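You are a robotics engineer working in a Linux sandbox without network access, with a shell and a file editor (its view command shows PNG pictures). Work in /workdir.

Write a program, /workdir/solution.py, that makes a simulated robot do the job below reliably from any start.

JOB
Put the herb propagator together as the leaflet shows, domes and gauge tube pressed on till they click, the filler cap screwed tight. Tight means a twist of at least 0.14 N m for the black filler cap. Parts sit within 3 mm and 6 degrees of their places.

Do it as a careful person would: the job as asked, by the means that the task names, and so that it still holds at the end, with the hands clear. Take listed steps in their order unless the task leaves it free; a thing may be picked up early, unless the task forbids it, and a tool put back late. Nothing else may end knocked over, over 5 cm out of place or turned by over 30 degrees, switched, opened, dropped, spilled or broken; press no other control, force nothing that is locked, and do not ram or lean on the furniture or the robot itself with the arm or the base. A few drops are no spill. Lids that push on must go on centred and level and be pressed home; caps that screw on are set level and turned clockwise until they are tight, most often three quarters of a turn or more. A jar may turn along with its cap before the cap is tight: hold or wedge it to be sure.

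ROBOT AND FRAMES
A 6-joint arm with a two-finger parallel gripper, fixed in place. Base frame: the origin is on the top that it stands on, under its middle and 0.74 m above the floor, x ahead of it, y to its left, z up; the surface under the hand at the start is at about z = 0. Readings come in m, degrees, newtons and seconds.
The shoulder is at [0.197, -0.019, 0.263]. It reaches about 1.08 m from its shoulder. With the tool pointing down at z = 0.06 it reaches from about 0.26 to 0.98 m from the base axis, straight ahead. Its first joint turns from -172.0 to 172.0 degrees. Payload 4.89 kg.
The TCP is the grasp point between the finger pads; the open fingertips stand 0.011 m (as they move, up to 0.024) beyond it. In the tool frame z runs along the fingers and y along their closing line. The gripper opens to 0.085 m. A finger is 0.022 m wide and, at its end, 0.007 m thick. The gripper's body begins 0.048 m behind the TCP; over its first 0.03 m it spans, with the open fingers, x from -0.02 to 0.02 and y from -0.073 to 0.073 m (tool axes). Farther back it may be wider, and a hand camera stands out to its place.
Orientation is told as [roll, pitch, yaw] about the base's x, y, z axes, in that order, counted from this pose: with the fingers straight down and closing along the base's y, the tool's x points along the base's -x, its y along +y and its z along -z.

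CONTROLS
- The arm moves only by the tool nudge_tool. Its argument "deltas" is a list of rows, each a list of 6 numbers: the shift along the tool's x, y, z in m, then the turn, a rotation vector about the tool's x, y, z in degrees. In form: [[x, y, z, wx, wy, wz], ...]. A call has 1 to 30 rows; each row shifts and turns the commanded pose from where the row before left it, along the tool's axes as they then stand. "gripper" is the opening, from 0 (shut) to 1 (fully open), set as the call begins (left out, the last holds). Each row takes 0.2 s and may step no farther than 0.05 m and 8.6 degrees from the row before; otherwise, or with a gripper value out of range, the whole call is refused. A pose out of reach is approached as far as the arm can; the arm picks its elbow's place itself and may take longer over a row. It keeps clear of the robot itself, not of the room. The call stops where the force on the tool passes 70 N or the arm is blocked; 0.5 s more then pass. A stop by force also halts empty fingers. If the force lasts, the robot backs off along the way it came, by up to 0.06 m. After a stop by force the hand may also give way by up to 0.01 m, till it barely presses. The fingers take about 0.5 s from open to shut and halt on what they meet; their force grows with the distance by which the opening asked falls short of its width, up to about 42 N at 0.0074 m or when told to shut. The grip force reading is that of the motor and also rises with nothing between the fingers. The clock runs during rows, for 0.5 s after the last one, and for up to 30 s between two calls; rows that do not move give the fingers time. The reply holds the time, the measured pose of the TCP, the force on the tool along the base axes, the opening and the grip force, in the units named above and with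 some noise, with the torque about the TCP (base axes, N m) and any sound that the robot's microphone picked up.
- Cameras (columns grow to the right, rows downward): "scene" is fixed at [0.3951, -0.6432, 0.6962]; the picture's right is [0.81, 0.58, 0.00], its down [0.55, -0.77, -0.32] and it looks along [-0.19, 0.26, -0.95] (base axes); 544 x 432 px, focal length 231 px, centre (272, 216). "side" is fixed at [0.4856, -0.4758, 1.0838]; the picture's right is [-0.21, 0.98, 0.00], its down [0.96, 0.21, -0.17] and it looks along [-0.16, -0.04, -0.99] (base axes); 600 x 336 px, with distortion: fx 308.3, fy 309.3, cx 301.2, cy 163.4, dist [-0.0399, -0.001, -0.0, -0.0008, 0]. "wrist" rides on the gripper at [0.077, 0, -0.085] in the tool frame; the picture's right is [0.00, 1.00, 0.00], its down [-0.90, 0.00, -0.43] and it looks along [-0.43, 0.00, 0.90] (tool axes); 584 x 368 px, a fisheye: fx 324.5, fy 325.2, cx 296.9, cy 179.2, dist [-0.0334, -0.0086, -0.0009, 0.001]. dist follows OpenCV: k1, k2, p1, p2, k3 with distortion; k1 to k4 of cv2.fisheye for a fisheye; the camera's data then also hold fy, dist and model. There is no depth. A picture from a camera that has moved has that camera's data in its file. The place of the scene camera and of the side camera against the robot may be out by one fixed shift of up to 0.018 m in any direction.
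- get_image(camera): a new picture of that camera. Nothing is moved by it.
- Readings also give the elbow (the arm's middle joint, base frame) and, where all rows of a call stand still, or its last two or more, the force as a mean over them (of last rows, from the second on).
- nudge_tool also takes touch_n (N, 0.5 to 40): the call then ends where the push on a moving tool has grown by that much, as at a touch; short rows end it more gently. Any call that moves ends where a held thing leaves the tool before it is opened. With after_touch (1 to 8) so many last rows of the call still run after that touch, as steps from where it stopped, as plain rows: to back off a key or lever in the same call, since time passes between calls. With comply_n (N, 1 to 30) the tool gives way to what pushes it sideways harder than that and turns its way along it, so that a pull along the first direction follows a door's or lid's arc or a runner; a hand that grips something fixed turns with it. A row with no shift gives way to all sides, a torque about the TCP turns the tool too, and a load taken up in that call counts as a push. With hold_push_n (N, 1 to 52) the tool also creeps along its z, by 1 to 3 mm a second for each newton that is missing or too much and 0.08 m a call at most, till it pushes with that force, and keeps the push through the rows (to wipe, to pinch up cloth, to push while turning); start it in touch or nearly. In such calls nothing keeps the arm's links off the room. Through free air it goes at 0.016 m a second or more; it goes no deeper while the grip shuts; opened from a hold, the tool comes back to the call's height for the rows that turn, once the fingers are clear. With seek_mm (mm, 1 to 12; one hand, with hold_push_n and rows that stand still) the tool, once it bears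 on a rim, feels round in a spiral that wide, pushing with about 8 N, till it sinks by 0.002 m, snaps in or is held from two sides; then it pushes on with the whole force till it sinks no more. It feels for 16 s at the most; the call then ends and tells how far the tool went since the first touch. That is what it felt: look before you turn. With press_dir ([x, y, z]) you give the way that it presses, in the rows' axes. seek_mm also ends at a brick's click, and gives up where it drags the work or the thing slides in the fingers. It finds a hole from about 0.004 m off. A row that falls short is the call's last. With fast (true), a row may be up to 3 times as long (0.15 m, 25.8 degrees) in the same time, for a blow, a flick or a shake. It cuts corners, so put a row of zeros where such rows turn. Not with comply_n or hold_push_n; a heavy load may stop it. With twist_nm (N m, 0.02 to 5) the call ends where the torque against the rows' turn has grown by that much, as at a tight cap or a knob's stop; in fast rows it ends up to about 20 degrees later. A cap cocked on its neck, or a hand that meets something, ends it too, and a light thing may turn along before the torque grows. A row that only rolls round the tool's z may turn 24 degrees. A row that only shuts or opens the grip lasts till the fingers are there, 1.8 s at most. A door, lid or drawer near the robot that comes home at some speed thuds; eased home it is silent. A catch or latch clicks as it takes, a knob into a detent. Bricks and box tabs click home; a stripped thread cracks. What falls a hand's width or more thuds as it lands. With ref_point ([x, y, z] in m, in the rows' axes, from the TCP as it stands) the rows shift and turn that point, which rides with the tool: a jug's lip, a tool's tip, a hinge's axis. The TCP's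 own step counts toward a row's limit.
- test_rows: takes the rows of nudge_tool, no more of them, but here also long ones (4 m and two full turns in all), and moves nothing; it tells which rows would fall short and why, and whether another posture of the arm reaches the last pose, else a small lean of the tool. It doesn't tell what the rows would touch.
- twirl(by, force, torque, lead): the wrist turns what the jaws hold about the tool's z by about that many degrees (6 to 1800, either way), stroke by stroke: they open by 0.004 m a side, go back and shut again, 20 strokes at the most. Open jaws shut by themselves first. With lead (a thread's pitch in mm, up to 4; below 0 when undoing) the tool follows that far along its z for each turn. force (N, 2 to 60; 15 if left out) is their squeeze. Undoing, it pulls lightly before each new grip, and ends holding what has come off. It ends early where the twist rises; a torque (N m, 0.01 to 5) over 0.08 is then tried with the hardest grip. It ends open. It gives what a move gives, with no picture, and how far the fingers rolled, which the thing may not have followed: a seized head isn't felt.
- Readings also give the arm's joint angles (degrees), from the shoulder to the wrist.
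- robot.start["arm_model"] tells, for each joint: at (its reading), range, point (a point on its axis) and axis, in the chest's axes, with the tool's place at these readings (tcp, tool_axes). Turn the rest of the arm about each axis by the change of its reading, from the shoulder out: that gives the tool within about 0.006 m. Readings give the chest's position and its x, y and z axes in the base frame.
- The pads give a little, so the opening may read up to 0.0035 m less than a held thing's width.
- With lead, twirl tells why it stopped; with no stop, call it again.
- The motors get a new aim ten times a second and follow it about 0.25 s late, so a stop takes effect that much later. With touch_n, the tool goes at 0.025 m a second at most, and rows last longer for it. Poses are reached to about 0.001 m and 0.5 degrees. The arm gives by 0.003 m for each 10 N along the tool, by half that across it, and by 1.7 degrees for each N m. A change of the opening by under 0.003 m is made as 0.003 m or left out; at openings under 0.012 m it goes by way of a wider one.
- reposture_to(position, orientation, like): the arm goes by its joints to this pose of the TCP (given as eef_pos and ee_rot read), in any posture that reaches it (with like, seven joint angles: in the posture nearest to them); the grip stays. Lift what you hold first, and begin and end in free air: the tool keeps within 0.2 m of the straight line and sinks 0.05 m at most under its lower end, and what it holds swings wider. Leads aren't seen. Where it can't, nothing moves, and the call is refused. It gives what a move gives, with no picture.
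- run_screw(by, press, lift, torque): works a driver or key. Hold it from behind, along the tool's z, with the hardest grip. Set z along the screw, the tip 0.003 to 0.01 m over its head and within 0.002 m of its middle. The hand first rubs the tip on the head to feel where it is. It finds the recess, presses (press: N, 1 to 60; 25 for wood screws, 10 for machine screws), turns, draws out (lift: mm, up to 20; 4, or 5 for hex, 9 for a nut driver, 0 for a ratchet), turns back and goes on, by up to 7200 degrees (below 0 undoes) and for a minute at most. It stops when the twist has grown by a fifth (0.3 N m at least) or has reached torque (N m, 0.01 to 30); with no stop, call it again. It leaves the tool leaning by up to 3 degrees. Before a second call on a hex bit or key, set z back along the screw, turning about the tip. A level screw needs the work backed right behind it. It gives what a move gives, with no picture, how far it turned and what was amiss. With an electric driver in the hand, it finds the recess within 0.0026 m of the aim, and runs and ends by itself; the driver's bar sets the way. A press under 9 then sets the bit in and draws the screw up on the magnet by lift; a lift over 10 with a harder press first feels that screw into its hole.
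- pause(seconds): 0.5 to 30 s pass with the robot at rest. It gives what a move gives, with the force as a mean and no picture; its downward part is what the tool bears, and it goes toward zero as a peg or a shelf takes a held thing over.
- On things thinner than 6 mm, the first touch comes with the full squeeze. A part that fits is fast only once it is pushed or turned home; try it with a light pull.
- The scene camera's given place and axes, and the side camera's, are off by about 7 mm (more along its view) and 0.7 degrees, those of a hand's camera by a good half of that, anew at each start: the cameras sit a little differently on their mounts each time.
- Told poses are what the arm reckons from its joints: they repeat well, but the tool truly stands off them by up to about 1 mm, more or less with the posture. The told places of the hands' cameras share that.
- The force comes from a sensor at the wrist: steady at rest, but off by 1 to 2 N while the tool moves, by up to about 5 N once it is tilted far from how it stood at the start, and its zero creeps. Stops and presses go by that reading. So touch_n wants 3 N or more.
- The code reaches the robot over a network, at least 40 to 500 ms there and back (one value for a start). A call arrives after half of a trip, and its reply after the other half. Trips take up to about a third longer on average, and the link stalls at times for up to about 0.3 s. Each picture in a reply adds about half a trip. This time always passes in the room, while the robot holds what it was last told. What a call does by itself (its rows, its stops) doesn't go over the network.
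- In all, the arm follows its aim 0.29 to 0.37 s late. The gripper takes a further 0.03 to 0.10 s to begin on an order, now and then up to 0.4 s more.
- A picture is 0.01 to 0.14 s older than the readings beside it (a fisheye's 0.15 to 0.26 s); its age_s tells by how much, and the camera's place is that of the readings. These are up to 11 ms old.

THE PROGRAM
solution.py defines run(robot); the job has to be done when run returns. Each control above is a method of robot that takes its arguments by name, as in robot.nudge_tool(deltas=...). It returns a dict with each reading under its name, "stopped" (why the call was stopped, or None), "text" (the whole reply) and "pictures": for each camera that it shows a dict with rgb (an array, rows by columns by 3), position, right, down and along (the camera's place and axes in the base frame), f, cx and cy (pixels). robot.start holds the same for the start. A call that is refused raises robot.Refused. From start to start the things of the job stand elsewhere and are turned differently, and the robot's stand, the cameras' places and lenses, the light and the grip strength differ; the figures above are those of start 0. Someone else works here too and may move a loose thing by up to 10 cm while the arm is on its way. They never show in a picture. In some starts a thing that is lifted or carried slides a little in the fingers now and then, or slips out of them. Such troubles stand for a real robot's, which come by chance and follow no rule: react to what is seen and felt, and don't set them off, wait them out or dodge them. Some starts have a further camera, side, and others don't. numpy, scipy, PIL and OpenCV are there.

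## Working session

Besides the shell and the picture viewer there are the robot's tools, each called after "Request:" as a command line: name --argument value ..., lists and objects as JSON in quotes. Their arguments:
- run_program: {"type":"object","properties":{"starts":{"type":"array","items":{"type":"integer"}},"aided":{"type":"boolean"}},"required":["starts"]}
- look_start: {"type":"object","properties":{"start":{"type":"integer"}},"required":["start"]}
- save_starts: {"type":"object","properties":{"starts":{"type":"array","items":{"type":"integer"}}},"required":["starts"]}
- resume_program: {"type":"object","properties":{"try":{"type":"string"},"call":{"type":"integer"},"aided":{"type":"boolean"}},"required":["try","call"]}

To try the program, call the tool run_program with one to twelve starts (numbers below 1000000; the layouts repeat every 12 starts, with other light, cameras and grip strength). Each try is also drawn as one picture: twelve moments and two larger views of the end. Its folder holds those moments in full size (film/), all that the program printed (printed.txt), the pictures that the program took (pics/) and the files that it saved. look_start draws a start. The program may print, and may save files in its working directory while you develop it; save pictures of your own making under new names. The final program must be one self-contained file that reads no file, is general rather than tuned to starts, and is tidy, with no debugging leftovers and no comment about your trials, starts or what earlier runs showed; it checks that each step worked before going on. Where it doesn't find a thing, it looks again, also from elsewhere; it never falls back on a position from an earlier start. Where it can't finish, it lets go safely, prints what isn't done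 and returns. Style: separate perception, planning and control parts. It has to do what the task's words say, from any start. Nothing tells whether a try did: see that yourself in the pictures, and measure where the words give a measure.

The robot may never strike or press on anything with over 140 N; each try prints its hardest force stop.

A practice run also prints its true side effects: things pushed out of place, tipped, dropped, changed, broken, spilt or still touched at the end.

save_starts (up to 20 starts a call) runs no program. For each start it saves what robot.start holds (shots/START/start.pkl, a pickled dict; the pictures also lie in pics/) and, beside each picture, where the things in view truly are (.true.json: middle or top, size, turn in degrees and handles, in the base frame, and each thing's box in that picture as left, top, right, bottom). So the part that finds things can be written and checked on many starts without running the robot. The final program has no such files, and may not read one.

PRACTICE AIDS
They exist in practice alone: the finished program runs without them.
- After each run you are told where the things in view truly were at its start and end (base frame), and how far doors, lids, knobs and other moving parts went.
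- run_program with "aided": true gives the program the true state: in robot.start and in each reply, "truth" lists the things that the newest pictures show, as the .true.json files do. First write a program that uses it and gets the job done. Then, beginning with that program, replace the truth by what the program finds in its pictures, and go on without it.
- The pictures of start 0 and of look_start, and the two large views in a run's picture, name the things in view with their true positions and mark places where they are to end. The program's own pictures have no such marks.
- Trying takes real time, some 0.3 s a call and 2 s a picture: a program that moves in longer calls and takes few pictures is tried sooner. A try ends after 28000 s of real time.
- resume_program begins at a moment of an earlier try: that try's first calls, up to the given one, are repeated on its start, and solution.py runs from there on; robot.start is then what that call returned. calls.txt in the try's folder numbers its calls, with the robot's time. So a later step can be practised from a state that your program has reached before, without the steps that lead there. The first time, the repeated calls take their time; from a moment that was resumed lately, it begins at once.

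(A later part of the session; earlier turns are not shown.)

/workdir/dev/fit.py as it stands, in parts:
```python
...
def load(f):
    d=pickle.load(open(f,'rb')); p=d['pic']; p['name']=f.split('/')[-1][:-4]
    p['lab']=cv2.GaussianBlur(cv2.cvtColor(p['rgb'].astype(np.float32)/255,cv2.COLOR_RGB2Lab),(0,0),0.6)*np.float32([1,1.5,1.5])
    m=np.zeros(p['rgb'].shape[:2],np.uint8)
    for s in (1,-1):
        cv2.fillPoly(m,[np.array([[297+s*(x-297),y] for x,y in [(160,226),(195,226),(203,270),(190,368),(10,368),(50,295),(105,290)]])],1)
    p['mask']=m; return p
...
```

Request:
run_program --starts '[179,180,181,182,183,184,185,186,187,188,189,190]'

```text
start 179: the program ran to its end; ended at 777 s after 438 calls; force stops 0; side effects: none; picture: runs/063_start179/film.png
truly, at the start (base frame, m): green herb trough middle [0.324, -0.514, 0.035], turned 91.0 degrees; felt wick bar middle [0.047, -0.821, 0.009], turned 180.0 degrees; red float middle [0.414, -0.26, 0.034], turned 14.0 degrees; cream pot deck middle [0.195, -0.532, 0.01], turned 97.0 degrees; orange basil pot middle [0.507, -0.641, 0.033], turned 24.0 degrees; yellow thyme pot middle [0.417, -0.827, 0.033], turned -127.0 degrees; blue mint pot middle [0.243, -0.76, 0.033], turned -128.0 degrees; clear dome middle [0.344, -0.223, 0.031], turned -3.0 degrees; clear dome middle [0.239, -0.294, 0.031], turned -88.0 degrees; clear dome middle [0.338, -0.133, 0.031], turned 143.0 degrees; clear gauge tube middle [0.178, -0.161, 0.013], turned 62.0 degrees; black filler cap middle [0.165, -0.282, 0.008], turned 48.0 degrees
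truly, at the end (base frame, m): green herb trough middle [0.325, -0.514, 0.035], turned 91.0 degrees; felt wick bar middle [0.325, -0.514, 0.015], turned -89.0 degrees; red float middle [0.322, -0.379, 0.04], turned -17.0 degrees; cream pot deck middle [0.324, -0.486, 0.056], turned 91.0 degrees; orange basil pot middle [0.326, -0.586, 0.058], turned 10.0 degrees; yellow thyme pot middle [0.325, -0.515, 0.058], turned -129.0 degrees; blue mint pot middle [0.323, -0.444, 0.058], turned -112.0 degrees; clear dome middle [0.326, -0.586, 0.103], turned -16.0 degrees; clear dome middle [0.325, -0.515, 0.103], turned -86.0 degrees; clear dome middle [0.323, -0.444, 0.103], turned 114.0 degrees; clear gauge tube middle [0.321, -0.379, 0.076], turned 56.0 degrees; black filler cap middle [0.327, -0.654, 0.065], turned -97.0 degrees; herb propagator leaflet middle [-0.06, -0.471, 0.133], turned 92.0 degrees
The propagator is put together.

start 180: the program ran to its end; ended at 773 s after 431 calls; force stops 0; side effects: none; picture: runs/063_start180/film.png
truly, at the start (base frame, m): green herb trough middle [0.265, -0.516, 0.035], turned 87.0 degrees; felt wick bar middle [0.228, -0.814, 0.009], turned 167.0 degrees; red float middle [0.124, -0.383, 0.034], turned 24.0 degrees; cream pot deck middle [0.117, -0.559, 0.01], turned 90.0 degrees; orange basil pot middle [0.008, -0.771, 0.033], turned 15.0 degrees; yellow thyme pot middle [0.285, -0.979, 0.033], turned 28.0 degrees; blue mint pot middle [0.462, -0.504, 0.033], turned -136.0 degrees; clear dome middle [0.195, -0.145, 0.031], turned 65.0 degrees; clear dome middle [0.455, -0.356, 0.031], turned -132.0 degrees; clear dome middle [0.262, -0.253, 0.031], turned -21.0 degrees; clear gauge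 tube middle [0.156, -0.321, 0.013], turned 154.0 degrees; black filler cap middle [0.32, -0.159, 0.008], turned 34.0 degrees; herb propagator leaflet middle [-0.065, -0.505, 0.133], turned 92.0 degrees
truly, at the end (base frame, m): green herb trough middle [0.265, -0.516, 0.035], turned 87.0 degrees; felt wick bar middle [0.266, -0.517, 0.015], turned 87.0 degrees; red float middle [0.271, -0.38, 0.04], turned 37.0 degrees; cream pot deck middle [0.267, -0.487, 0.056], turned 87.0 degrees; orange basil pot middle [0.263, -0.589, 0.058], turned -48.0 degrees; yellow thyme pot middle [0.265, -0.517, 0.058], turned 25.0 degrees; blue mint pot middle [0.27, -0.444, 0.058], turned -156.0 degrees; clear dome middle [0.27, -0.444, 0.103], turned 33.0 degrees; clear dome middle [0.265, -0.517, 0.103], turned -150.0 degrees; clear dome middle [0.263, -0.589, 0.103], turned -25.0 degrees; clear gauge tube middle [0.272, -0.381, 0.076], turned 84.0 degrees; black filler cap middle [0.259, -0.656, 0.065], turned -162.0 degrees; herb propagator leaflet middle [-0.065, -0.505, 0.133], turned 92.0 degrees
pot deck: it is not seen where it was
The propagator is put together.

start 181: the program ran to its end; ended at 704 s after 383 calls; force stops 0; side effects: none; picture: runs/063_start181/film.png
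truly, at the start (base frame, m): green herb trough middle [0.569, -0.219, 0.035], turned 179.0 degrees; felt wick bar middle [0.874, -0.411, 0.009], turned -84.0 degrees; red float middle [0.247, -0.036, 0.034], turned 143.0 degrees; cream pot deck middle [0.594, -0.361, 0.01], turned -9.0 degrees; orange basil pot middle [0.736, 0.019, 0.033], turned 166.0 degrees; yellow thyme pot middle [0.583, -0.036, 0.033], turned 55.0 degrees; blue mint pot middle [0.808, -0.243, 0.033], turned -23.0 degrees; clear dome middle [0.303, -0.215, 0.031], turned 91.0 degrees; clear dome middle [0.204, -0.202, 0.031], turned -34.0 degrees; clear dome middle [0.176, -0.371, 0.031], turned 80.0 degrees; clear gauge tube middle [0.342, -0.333, 0.013], turned -75.0 degrees; black filler cap middle [0.328, -0.137, 0.008], turned -74.0 degrees; herb propagator leaflet middle [0.52, -0.563, 0.133], turned -180.0 degrees
truly, at the end (base frame, m): green herb trough middle [0.569, -0.219, 0.035], turned 179.0 degrees; felt wick bar middle [0.568, -0.219, 0.015], turned -1.0 degrees; red float middle [0.435, -0.216, 0.04], turned -148.0 degrees; cream pot deck middle [0.541, -0.218, 0.056], turned 179.0 degrees; orange basil pot middle [0.641, -0.22, 0.058], turned 150.0 degrees; yellow thyme pot middle [0.57, -0.219, 0.058], turned 46.0 degrees; blue mint pot middle [0.497, -0.217, 0.058], turned -39.0 degrees; clear dome middle [0.641, -0.22, 0.103], turned 120.0 degrees; clear dome middle [0.57, -0.219, 0.103], turned -20.0 degrees; clear dome middle [0.497, -0.217, 0.103], turned 124.0 degrees; clear gauge tube middle [0.434, -0.217, 0.076], turned -60.0 degrees; black filler cap middle [0.709, -0.221, 0.065], turned 118.0 degrees; herb propagator leaflet middle [0.52, -0.563, 0.133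], turned -180.0 degrees
The propagator is put together.

start 182: the program ran to its end; ended at 673 s after 396 calls; force stops 0; side effects: none; picture: runs/063_start182/film.png
truly, at the start (base frame, m): green herb trough middle [0.145, 0.555, 0.035], turned 88.0 degrees; felt wick bar middle [-0.041, 0.275, 0.009], turned 102.0 degrees; red float middle [0.093, 0.773, 0.034], turned 158.0 degrees; cream pot deck middle [0.006, 0.531, 0.01], turned 80.0 degrees; orange basil pot middle [0.183, 0.298, 0.033], turned 104.0 degrees; yellow thyme pot middle [0.247, 0.161, 0.033], turned -100.0 degrees; blue mint pot middle [0.314, 0.408, 0.033], turned 93.0 degrees; clear dome middle [0.012, 0.804, 0.031], turned 168.0 degrees; clear dome middle [0.248, 0.696, 0.031], turned 177.0 degrees; clear dome middle [0.3, 0.601, 0.031], turned 100.0 degrees; clear gauge tube middle [0.092, 0.945, 0.013], turned -1.0 degrees; black filler cap middle [0.277, 0.777, 0.008], turned -114.0 degrees
truly, at the end (base frame, m): green herb trough middle [0.143, 0.553, 0.035], turned 88.0 degrees; felt wick bar middle [0.144, 0.554, 0.015], turned 88.0 degrees; red float middle [0.149, 0.687, 0.04], turned 169.0 degrees; cream pot deck middle [0.144, 0.583, 0.056], turned 88.0 degrees; orange basil pot middle [0.141, 0.483, 0.058], turned 117.0 degrees; yellow thyme pot middle [0.143, 0.555, 0.058], turned -72.0 degrees; blue mint pot middle [0.146, 0.626, 0.058], turned 121.0 degrees; clear dome middle [0.146, 0.626, 0.103], turned 152.0 degrees; clear dome middle [0.143, 0.555, 0.103], turned -170.0 degrees; clear dome middle [0.141, 0.483, 0.103], turned 99.0 degrees; clear gauge tube middle [0.148, 0.689, 0.076], turned 145.0 degrees; black filler cap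 middle [0.139, 0.413, 0.065], turned 66.0 degrees; herb propagator leaflet middle [-0.211, 0.619, 0.133], turned 91.0 degrees
The propagator is put together.

start 183: the program ran to its end; ended at 759 s after 385 calls; force stops 0; side effects: none; picture: runs/063_start183/film.png
truly, at the start (base frame, m): green herb trough middle [0.395, -0.462, 0.035], turned 172.0 degrees; felt wick bar middle [0.276, -0.853, 0.009], turned -163.0 degrees; red float middle [0.342, -0.167, 0.034], turned -95.0 degrees; cream pot deck middle [0.133, -0.387, 0.01], turned -83.0 degrees; orange basil pot middle [0.154, -0.707, 0.033], turned -4.0 degrees; yellow thyme pot middle [0.376, -0.715, 0.033], turned -101.0 degrees; blue mint pot middle [0.311, -0.604, 0.033], turned 123.0 degrees; clear dome middle [0.3, -0.073, 0.031], turned 144.0 degrees; clear dome middle [0.482, -0.321, 0.031], turned -126.0 degrees; clear dome middle [0.382, -0.306, 0.031], turned 120.0 degrees; clear gauge tube middle [0.283, -0.183, 0.013], turned -6.0 degrees; black filler cap middle [0.244, -0.323, 0.008], turned 35.0 degrees
truly, at the end (base frame, m): green herb trough middle [0.395, -0.461, 0.035], turned 172.0 degrees; felt wick bar middle [0.395, -0.461, 0.015], turned -7.0 degrees; red float middle [0.262, -0.443, 0.04], turned -132.0 degrees; cream pot deck middle [0.368, -0.456, 0.056], turned 172.0 degrees; orange basil pot middle [0.468, -0.471, 0.058], turned 18.0 degrees; yellow thyme pot middle [0.397, -0.461, 0.058], turned -96.0 degrees; blue mint pot middle [0.325, -0.452, 0.058], turned 130.0 degrees; clear dome middle [0.325, -0.452, 0.103], turned 91.0 degrees; clear dome middle [0.397, -0.461, 0.103], turned -149.0 degrees; clear dome middle [0.468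, -0.471, 0.103], turned 112.0 degrees; clear gauge tube middle [0.262, -0.442, 0.076], turned 86.0 degrees; black filler cap middle [0.534, -0.479, 0.065], turned -122.0 degrees; herb propagator leaflet middle [-0.064, -0.47, 0.133], turned 90.0 degrees
The propagator is put together.

start 184: the program ran to its end; ended at 847 s after 471 calls; force stops 0; side effects: none; picture: runs/063_start184/film.png
truly, at the start (base frame, m): green herb trough middle [0.551, -0.137, 0.035], turned -179.0 degrees; felt wick bar middle [0.86, -0.349, 0.009], turned 143.0 degrees; red float middle [0.282, -0.131, 0.034], turned -116.0 degrees; cream pot deck middle [0.521, -0.258, 0.01], turned 179.0 degrees; orange basil pot middle [0.787, -0.177, 0.033], turned 57.0 degrees; yellow thyme pot middle [0.934, -0.074, 0.033], turned -123.0 degrees; blue mint pot middle [0.642, 0.07, 0.033], turned -4.0 degrees; clear dome middle [0.355, 0.049, 0.031], turned -123.0 degrees; clear dome middle [0.075, -0.251, 0.031], turned 74.0 degrees; clear dome middle [0.571, -0.026, 0.031], turned -86.0 degrees; clear gauge tube middle [0.162, -0.142, 0.013], turned 97.0 degrees; black filler cap middle [0.229, -0.025, 0.008], turned 28.0 degrees
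truly, at the end (base frame, m): green herb trough middle [0.551, -0.137, 0.035], turned -179.0 degrees; felt wick bar middle [0.551, -0.136, 0.015], turned -179.0 degrees; red float middle [0.416, -0.14, 0.04], turned -69.0 degrees; cream pot deck middle [0.524, -0.138, 0.056], turned -179.0 degrees; orange basil pot middle [0.625, -0.135, 0.058], turned 59.0 degrees; yellow thyme pot middle [0.553, -0.137, 0.058], turned -152.0 degrees; blue mint pot middle [0.479, -0.139, 0.058], turned -32.0 degrees; clear dome middle [0.553, -0.137, 0.103], turned -137.0 degrees; clear dome middle [0.479, -0.139, 0.103], turned 105.0 degrees; clear dome middle [0.625, -0.135, 0.103], turned -99.0 degrees; clear gauge tube middle [0.417, -0.14, 0.076], turned 48.0 degrees; black filler cap middle [0.691, -0.134, 0.065], turned -135.0 degrees; herb propagator leaflet middle [0.515, -0.437, 0.133], turned 175.0 degrees
wick bar: it does not sit in its place
The propagator is put together.

start 185: the program ran to its end; ended at 757 s after 426 calls; force stops 0; side effects: none; picture: runs/063_start185/film.png
truly, at the start (base frame, m): green herb trough middle [0.4, -0.625, 0.035], turned 148.0 degrees; felt wick bar middle [0.058, -0.869, 0.009], turned 38.0 degrees; red float middle [0.348, -0.427, 0.034], turned -82.0 degrees; cream pot deck middle [0.127, -0.522, 0.01], turned -103.0 degrees; orange basil pot middle [0.347, -0.818, 0.033], turned -28.0 degrees; yellow thyme pot middle [0.459, -0.928, 0.033], turned 46.0 degrees; blue mint pot middle [0.247, -0.879, 0.033], turned -38.0 degrees; clear dome middle [0.146, -0.289, 0.031], turned -43.0 degrees; clear dome middle [0.446, -0.415, 0.031], turned -172.0 degrees; clear dome middle [0.429, -0.326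, 0.031], turned 107.0 degrees; clear gauge tube middle [0.49, -0.135, 0.013], turned 23.0 degrees; black filler cap middle [0.237, -0.404, 0.008], turned -18.0 degrees; herb propagator leaflet middle [-0.063, -0.483, 0.133], turned 89.0 degrees
truly, at the end (base frame, m): green herb trough middle [0.4, -0.625, 0.035], turned 148.0 degrees; felt wick bar middle [0.4, -0.624, 0.015], turned 148.0 degrees; red float middle [0.286, -0.552, 0.04], turned -37.0 degrees; cream pot deck middle [0.375, -0.61, 0.056], turned 148.0 degrees; orange basil pot middle [0.46, -0.665, 0.058], turned -15.0 degrees; yellow thyme pot middle [0.399, -0.626, 0.058], turned 44.0 degrees; blue mint pot middle [0.338, -0.588, 0.058], turned -25.0 degrees; clear dome middle [0.338, -0.588, 0.103], turned -15.0 degrees; clear dome middle [0.46, -0.665, 0.103], turned -175.0 degrees; clear dome middle [0.399, -0.626, 0.103], turned 90.0 degrees; clear gauge tube middle [0.285, -0.554, 0.076], turned -88.0 degrees; black filler cap middle [0.518, -0.699, 0.065], turned -169.0 degrees; herb propagator leaflet middle [-0.063, -0.483, 0.133], turned 89.0 degrees
wick bar: it is not seen where it was
The propagator is put together.

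start 186: the program ran to its end; ended at 668 s after 369 calls; force stops 0; side effects: none; picture: runs/063_start186/film.png
truly, at the start (base frame, m): green herb trough middle [0.548, -0.108, 0.035], turned -152.0 degrees; felt wick bar middle [0.778, -0.499, 0.009], turned 82.0 degrees; red float middle [0.3, -0.383, 0.034], turned -127.0 degrees; cream pot deck middle [0.572, -0.34, 0.01], turned -170.0 degrees; orange basil pot middle [0.921, -0.357, 0.033], turned 12.0 degrees; yellow thyme pot middle [0.778, -0.105, 0.033], turned 14.0 degrees; blue mint pot middle [0.897, -0.206, 0.033], turned 112.0 degrees; clear dome middle [0.284, -0.104, 0.031], turned 15.0 degrees; clear dome middle [0.24, -0.297, 0.031], turned -153.0 degrees; clear dome middle [0.142, -0.276, 0.031], turned -44.0 degrees; clear gauge tube middle [0.38, -0.301, 0.013], turned 74.0 degrees; black filler cap middle [0.201, -0.122, 0.008], turned -73.0 degrees; herb propagator leaflet middle [0.52, -0.563, 0.133], turned -180.0 degrees
truly, at the end (base frame, m): green herb trough middle [0.548, -0.108, 0.035], turned -152.0 degrees; felt wick bar middle [0.547, -0.108, 0.015], turned -152.0 degrees; red float middle [0.427, -0.171, 0.04], turned -114.0 degrees; cream pot deck middle [0.523, -0.122, 0.056], turned -152.0 degrees; orange basil pot middle [0.613, -0.075, 0.058], turned 10.0 degrees; yellow thyme pot middle [0.549, -0.108, 0.058], turned -2.0 degrees; blue mint pot middle [0.486, -0.143, 0.058], turned 140.0 degrees; clear dome middle [0.613, -0.075, 0.103], turned 28.0 degrees; clear dome middle [0.549, -0.108, 0.103], turned -110.0 degrees; clear dome middle [0.486, -0.143, 0.103], turned 29.0 degrees; clear gauge tube middle [0.429, -0.172, 0.076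], turned 101.0 degrees; black filler cap middle [0.672, -0.043, 0.065], turned 135.0 degrees; herb propagator leaflet middle [0.52, -0.563, 0.133], turned -180.0 degrees
The propagator is put together.

start 187: the program ran to its end; ended at 844 s after 440 calls; force stops 0; side effects: none; picture: runs/063_start187/film.png
truly, at the start (base frame, m): green herb trough middle [0.259, -0.523, 0.035], turned 91.0 degrees; felt wick bar middle [0.053, -0.847, 0.009], turned -61.0 degrees; red float middle [0.199, -0.295, 0.034], turned -106.0 degrees; cream pot deck middle [0.139, -0.52, 0.01], turned 90.0 degrees; orange basil pot middle [0.368, -0.585, 0.033], turned 84.0 degrees; yellow thyme pot middle [0.168, -0.86, 0.033], turned 111.0 degrees; blue mint pot middle [0.418, -0.851, 0.033], turned -3.0 degrees; clear dome middle [0.292, -0.247, 0.031], turned -136.0 degrees; clear dome middle [0.184, -0.171, 0.031], turned 118.0 degrees; clear dome middle [0.436, -0.393, 0.031], turned -146.0 degrees; clear gauge tube middle [0.524, -0.407, 0.013], turned -104.0 degrees; black filler cap middle [0.109, -0.306, 0.008], turned 169.0 degrees
truly, at the end (base frame, m): green herb trough middle [0.259, -0.523, 0.035], turned 91.0 degrees; felt wick bar middle [0.259, -0.523, 0.015], turned -88.0 degrees; red float middle [0.255, -0.388, 0.04], turned -105.0 degrees; cream pot deck middle [0.259, -0.495, 0.056], turned 91.0 degrees; orange basil pot middle [0.261, -0.596, 0.058], turned 13.0 degrees; yellow thyme pot middle [0.259, -0.525, 0.058], turned 113.0 degrees; blue mint pot middle [0.258, -0.453, 0.058], turned -17.0 degrees; clear dome middle [0.259, -0.525, 0.103], turned -150.0 degrees; clear dome middle [0.258, -0.453, 0.103],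 turned 60.0 degrees; clear dome middle [0.261, -0.596, 0.103], turned -174.0 degrees; clear gauge tube middle [0.257, -0.389, 0.076], turned -60.0 degrees; black filler cap middle [0.262, -0.663, 0.065], turned -7.0 degrees; herb propagator leaflet middle [-0.048, -0.51, 0.133], turned 96.0 degrees
orange pot: the arm stopped on its way (stopped in row 14: the held thing left the tool; the commanded pose is now the measured one)
The propagator is put together.

start 188: the simulator could not run this start; take another

start 189: the program ran to its end; ended at 655 s after 348 calls; force stops 0; side effects: none; picture: runs/063_start189/film.png
truly, at the start (base frame, m): green herb trough middle [0.285, -0.52, 0.035], turned 90.0 degrees; felt wick bar middle [0.048, -0.813, 0.009], turned -167.0 degrees; red float middle [0.173, -0.3, 0.034], turned -130.0 degrees; cream pot deck middle [0.163, -0.594, 0.01], turned 91.0 degrees; orange basil pot middle [0.425, -0.513, 0.033], turned 91.0 degrees; yellow thyme pot middle [0.44, -0.632, 0.033], turned -140.0 degrees; blue mint pot middle [0.288, -0.762, 0.033], turned -110.0 degrees; clear dome middle [0.424, -0.278, 0.031], turned 111.0 degrees; clear dome middle [0.143, -0.386, 0.031], turned -14.0 degrees; clear dome middle [0.403, -0.382, 0.031], turned -104.0 degrees; clear gauge tube middle [0.257, -0.06, 0.013], turned 94.0 degrees; black filler cap middle [0.303, -0.227, 0.008], turned 175.0 degrees
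truly, at the end (base frame, m): green herb trough middle [0.286, -0.52, 0.035], turned 90.0 degrees; felt wick bar middle [0.286, -0.521, 0.015], turned -90.0 degrees; red float middle [0.286, -0.384, 0.04], turned -130.0 degrees; cream pot deck middle [0.286, -0.492, 0.056], turned 90.0 degrees; orange basil pot middle [0.287, -0.593, 0.058], turned 76.0 degrees; yellow thyme pot middle [0.286, -0.521, 0.058], turned -140.0 degrees; blue mint pot middle [0.286, -0.449, 0.058], turned -94.0 degrees; clear dome middle [0.287, -0.593, 0.103], turned 97.0 degrees; clear dome middle [0.286, -0.449, 0.103], turned 17.0 degrees; clear dome middle [0.286, -0.521, 0.103], turned -118.0 degrees; clear gauge tube middle [0.285, -0.385, 0.076], turned 90.0 degrees; black filler cap middle [0.286, -0.66, 0.065], turned -16.0 degrees; herb propagator leaflet middle [-0.064, -0.52, 0.133], turned 90.0 degrees
The propagator is put together.

start 190: the program ran to its end; ended at 815 s after 444 calls; force stops 0; side effects: none; picture: runs/063_start190/film.png
truly, at the start (base frame, m): green herb trough middle [0.385, -0.563, 0.035], turned 20.0 degrees; felt wick bar middle [0.154, -0.771, 0.009], turned 86.0 degrees; red float middle [0.242, -0.28, 0.034], turned -169.0 degrees; cream pot deck middle [0.143, -0.46, 0.01], turned 89.0 degrees; orange basil pot middle [0.282, -0.732, 0.033], turned 152.0 degrees; yellow thyme pot middle [0.32, -0.873, 0.033], turned 3.0 degrees; blue mint pot middle [0.41, -0.753, 0.033], turned -2.0 degrees; clear dome middle [0.199, -0.123, 0.031], turned -135.0 degrees; clear dome middle [0.437, -0.398, 0.031], turned -164.0 degrees; clear dome middle [0.413, -0.083, 0.031], turned 77.0 degrees; clear gauge tube middle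 [0.362, -0.288, 0.013], turned 179.0 degrees; black filler cap middle [0.288, -0.374, 0.008], turned -149.0 degrees; herb propagator leaflet middle [-0.025, -0.465, 0.133], turned 89.0 degrees
truly, at the end (base frame, m): green herb trough middle [0.386, -0.561, 0.035], turned 19.0 degrees; felt wick bar middle [0.386, -0.561, 0.015], turned 19.0 degrees; cream pot deck middle [0.413, -0.552, 0.056], turned 20.0 degrees; orange basil pot middle [0.318, -0.587, 0.058], turned 158.0 degrees; yellow thyme pot middle [0.385, -0.562, 0.058], turned 8.0 degrees; blue mint pot middle [0.454, -0.538, 0.058], turned 2.0 degrees; clear dome middle [0.454, -0.538, 0.103], turned -115.0 degrees; clear dome middle [0.318, -0.587, 0.103], turned 172.0 degrees; clear dome middle [0.385, -0.562, 0.103], turned 36.0 degrees; clear gauge tube middle [0.513, -0.517, 0.076], turned 123.0 degrees; black filler cap middle [0.253, -0.608, 0.065], turned 21.0 degrees
wick bar: the arm stopped on its way (stopped in row 9: the held thing left the tool; the commanded pose is now the measured one)
gauge tube: it is not seen where it was
The propagator is put together.
```

```bash
cd /workdir; cp solution.py dev/solution_063.py; ls runs | tail -13; ls runs/063_start188 2>/dev/null; ls runs/063_start190 runs/063_start190/film; ls runs/063_start190/pics | tail -5
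```

```text
062_start177
062_start178
063_start179
063_start180
063_start181
063_start182
063_start183
063_start184
063_start185
063_start186
063_start187
063_start189
063_start190
runs/063_start190:
calls.txt
film
film.png
pics
printed.txt
solution.py

runs/063_start190/film:
00_0s.png
01_26s.png
02_76s.png
03_111s.png
04_139s.png
05_177s.png
06_234s.png
07_293s.png
08_369s.png
09_504s.png
10_659s.png
11_815s.png
474_wrist.png
480_wrist.json
480_wrist.png
490_wrist.json
490_wrist.png
```

View /workdir/runs/063_start190/film.png

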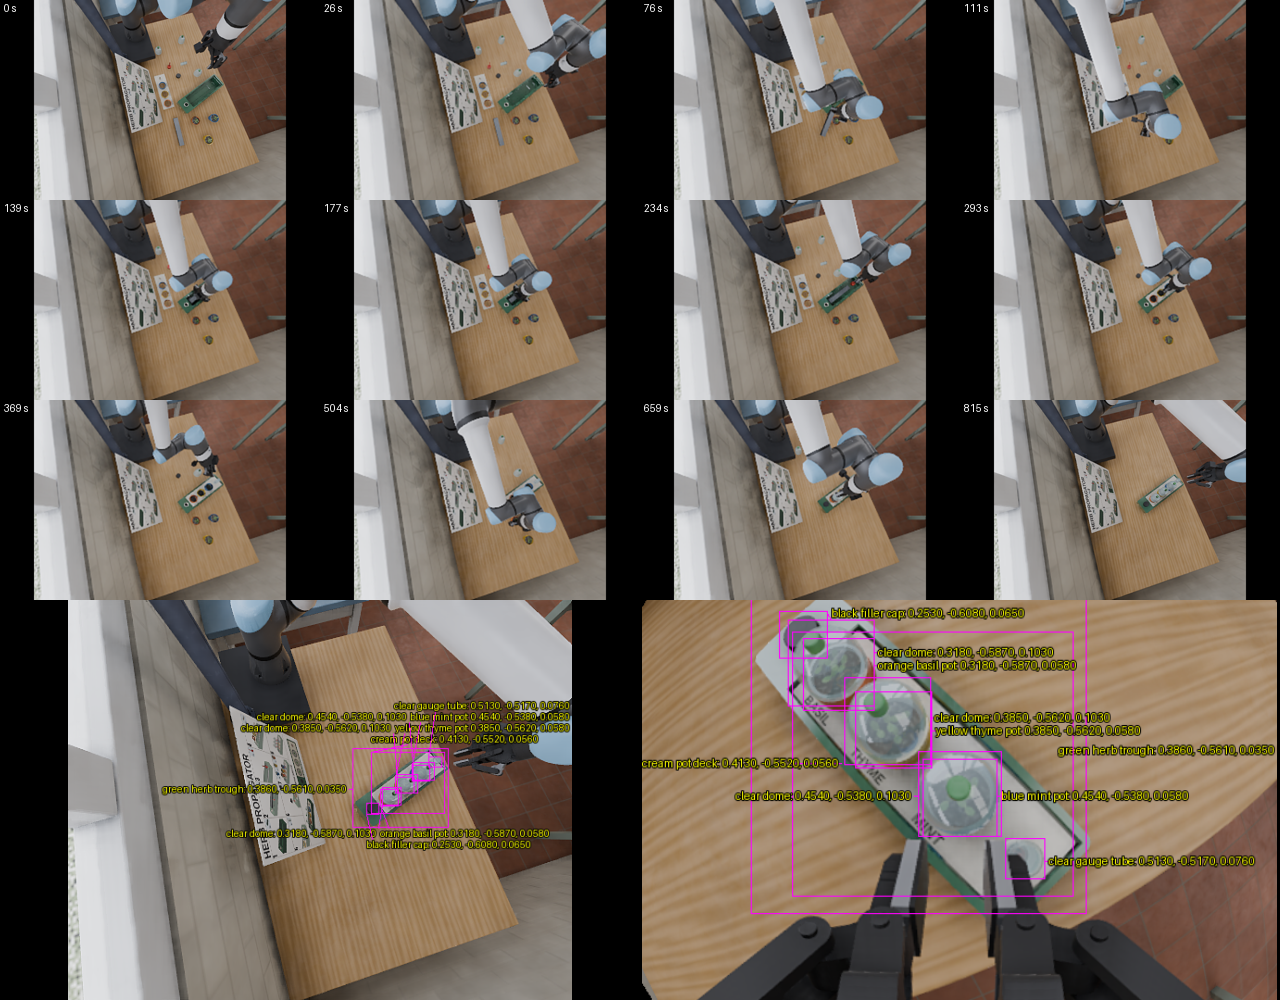

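```bash
cd /workdir; cat > dev/floatview.py <<'EOF'
import sys, glob, json, numpy as np, cv2
run, x, y = sys.argv[1], float(sys.argv[2]), float(sys.argv[3])
tiles=[]
for f in sorted(glob.glob(f'runs/{run}/pics/*_wrist.json')):
    d=json.load(open(f)); p=np.array([x,y,0.062])-d['position']
    c=np.array([p@np.array(d[k]) for k in('right','down','along')])
    r=np.hypot(*c[:2]); a=np.arctan2(r,c[2])
    if np.linalg.norm(c)>0.26 or a>0.6: continue
    u=d['cx']+d['f']*a*c[0]/r; v=d['cy']+d['f']*a*c[1]/r
    im=cv2.imread(f.replace('.json','.png'))
    t=cv2.getRectSubPix(im,(110,110),(float(u),float(v))); t=cv2.resize(t,(200,200),interpolation=cv2.INTER_CUBIC)
    cv2.putText(t,f.split('/')[-1][:3],(3,16),0,0.55,(0,255,255),2); tiles.append(t)
tiles=tiles[:30]
while len(tiles)%6: tiles.append(0*tiles[0])
cv2.imwrite('/tmp/floatview.png',np.vstack([np.hstack(tiles[i:i+6]) for i in range(0,len(tiles),6)]))
EOF
python3 dev/floatview.py 063_start190 0.513 -0.517
```

```text
(no output)
```

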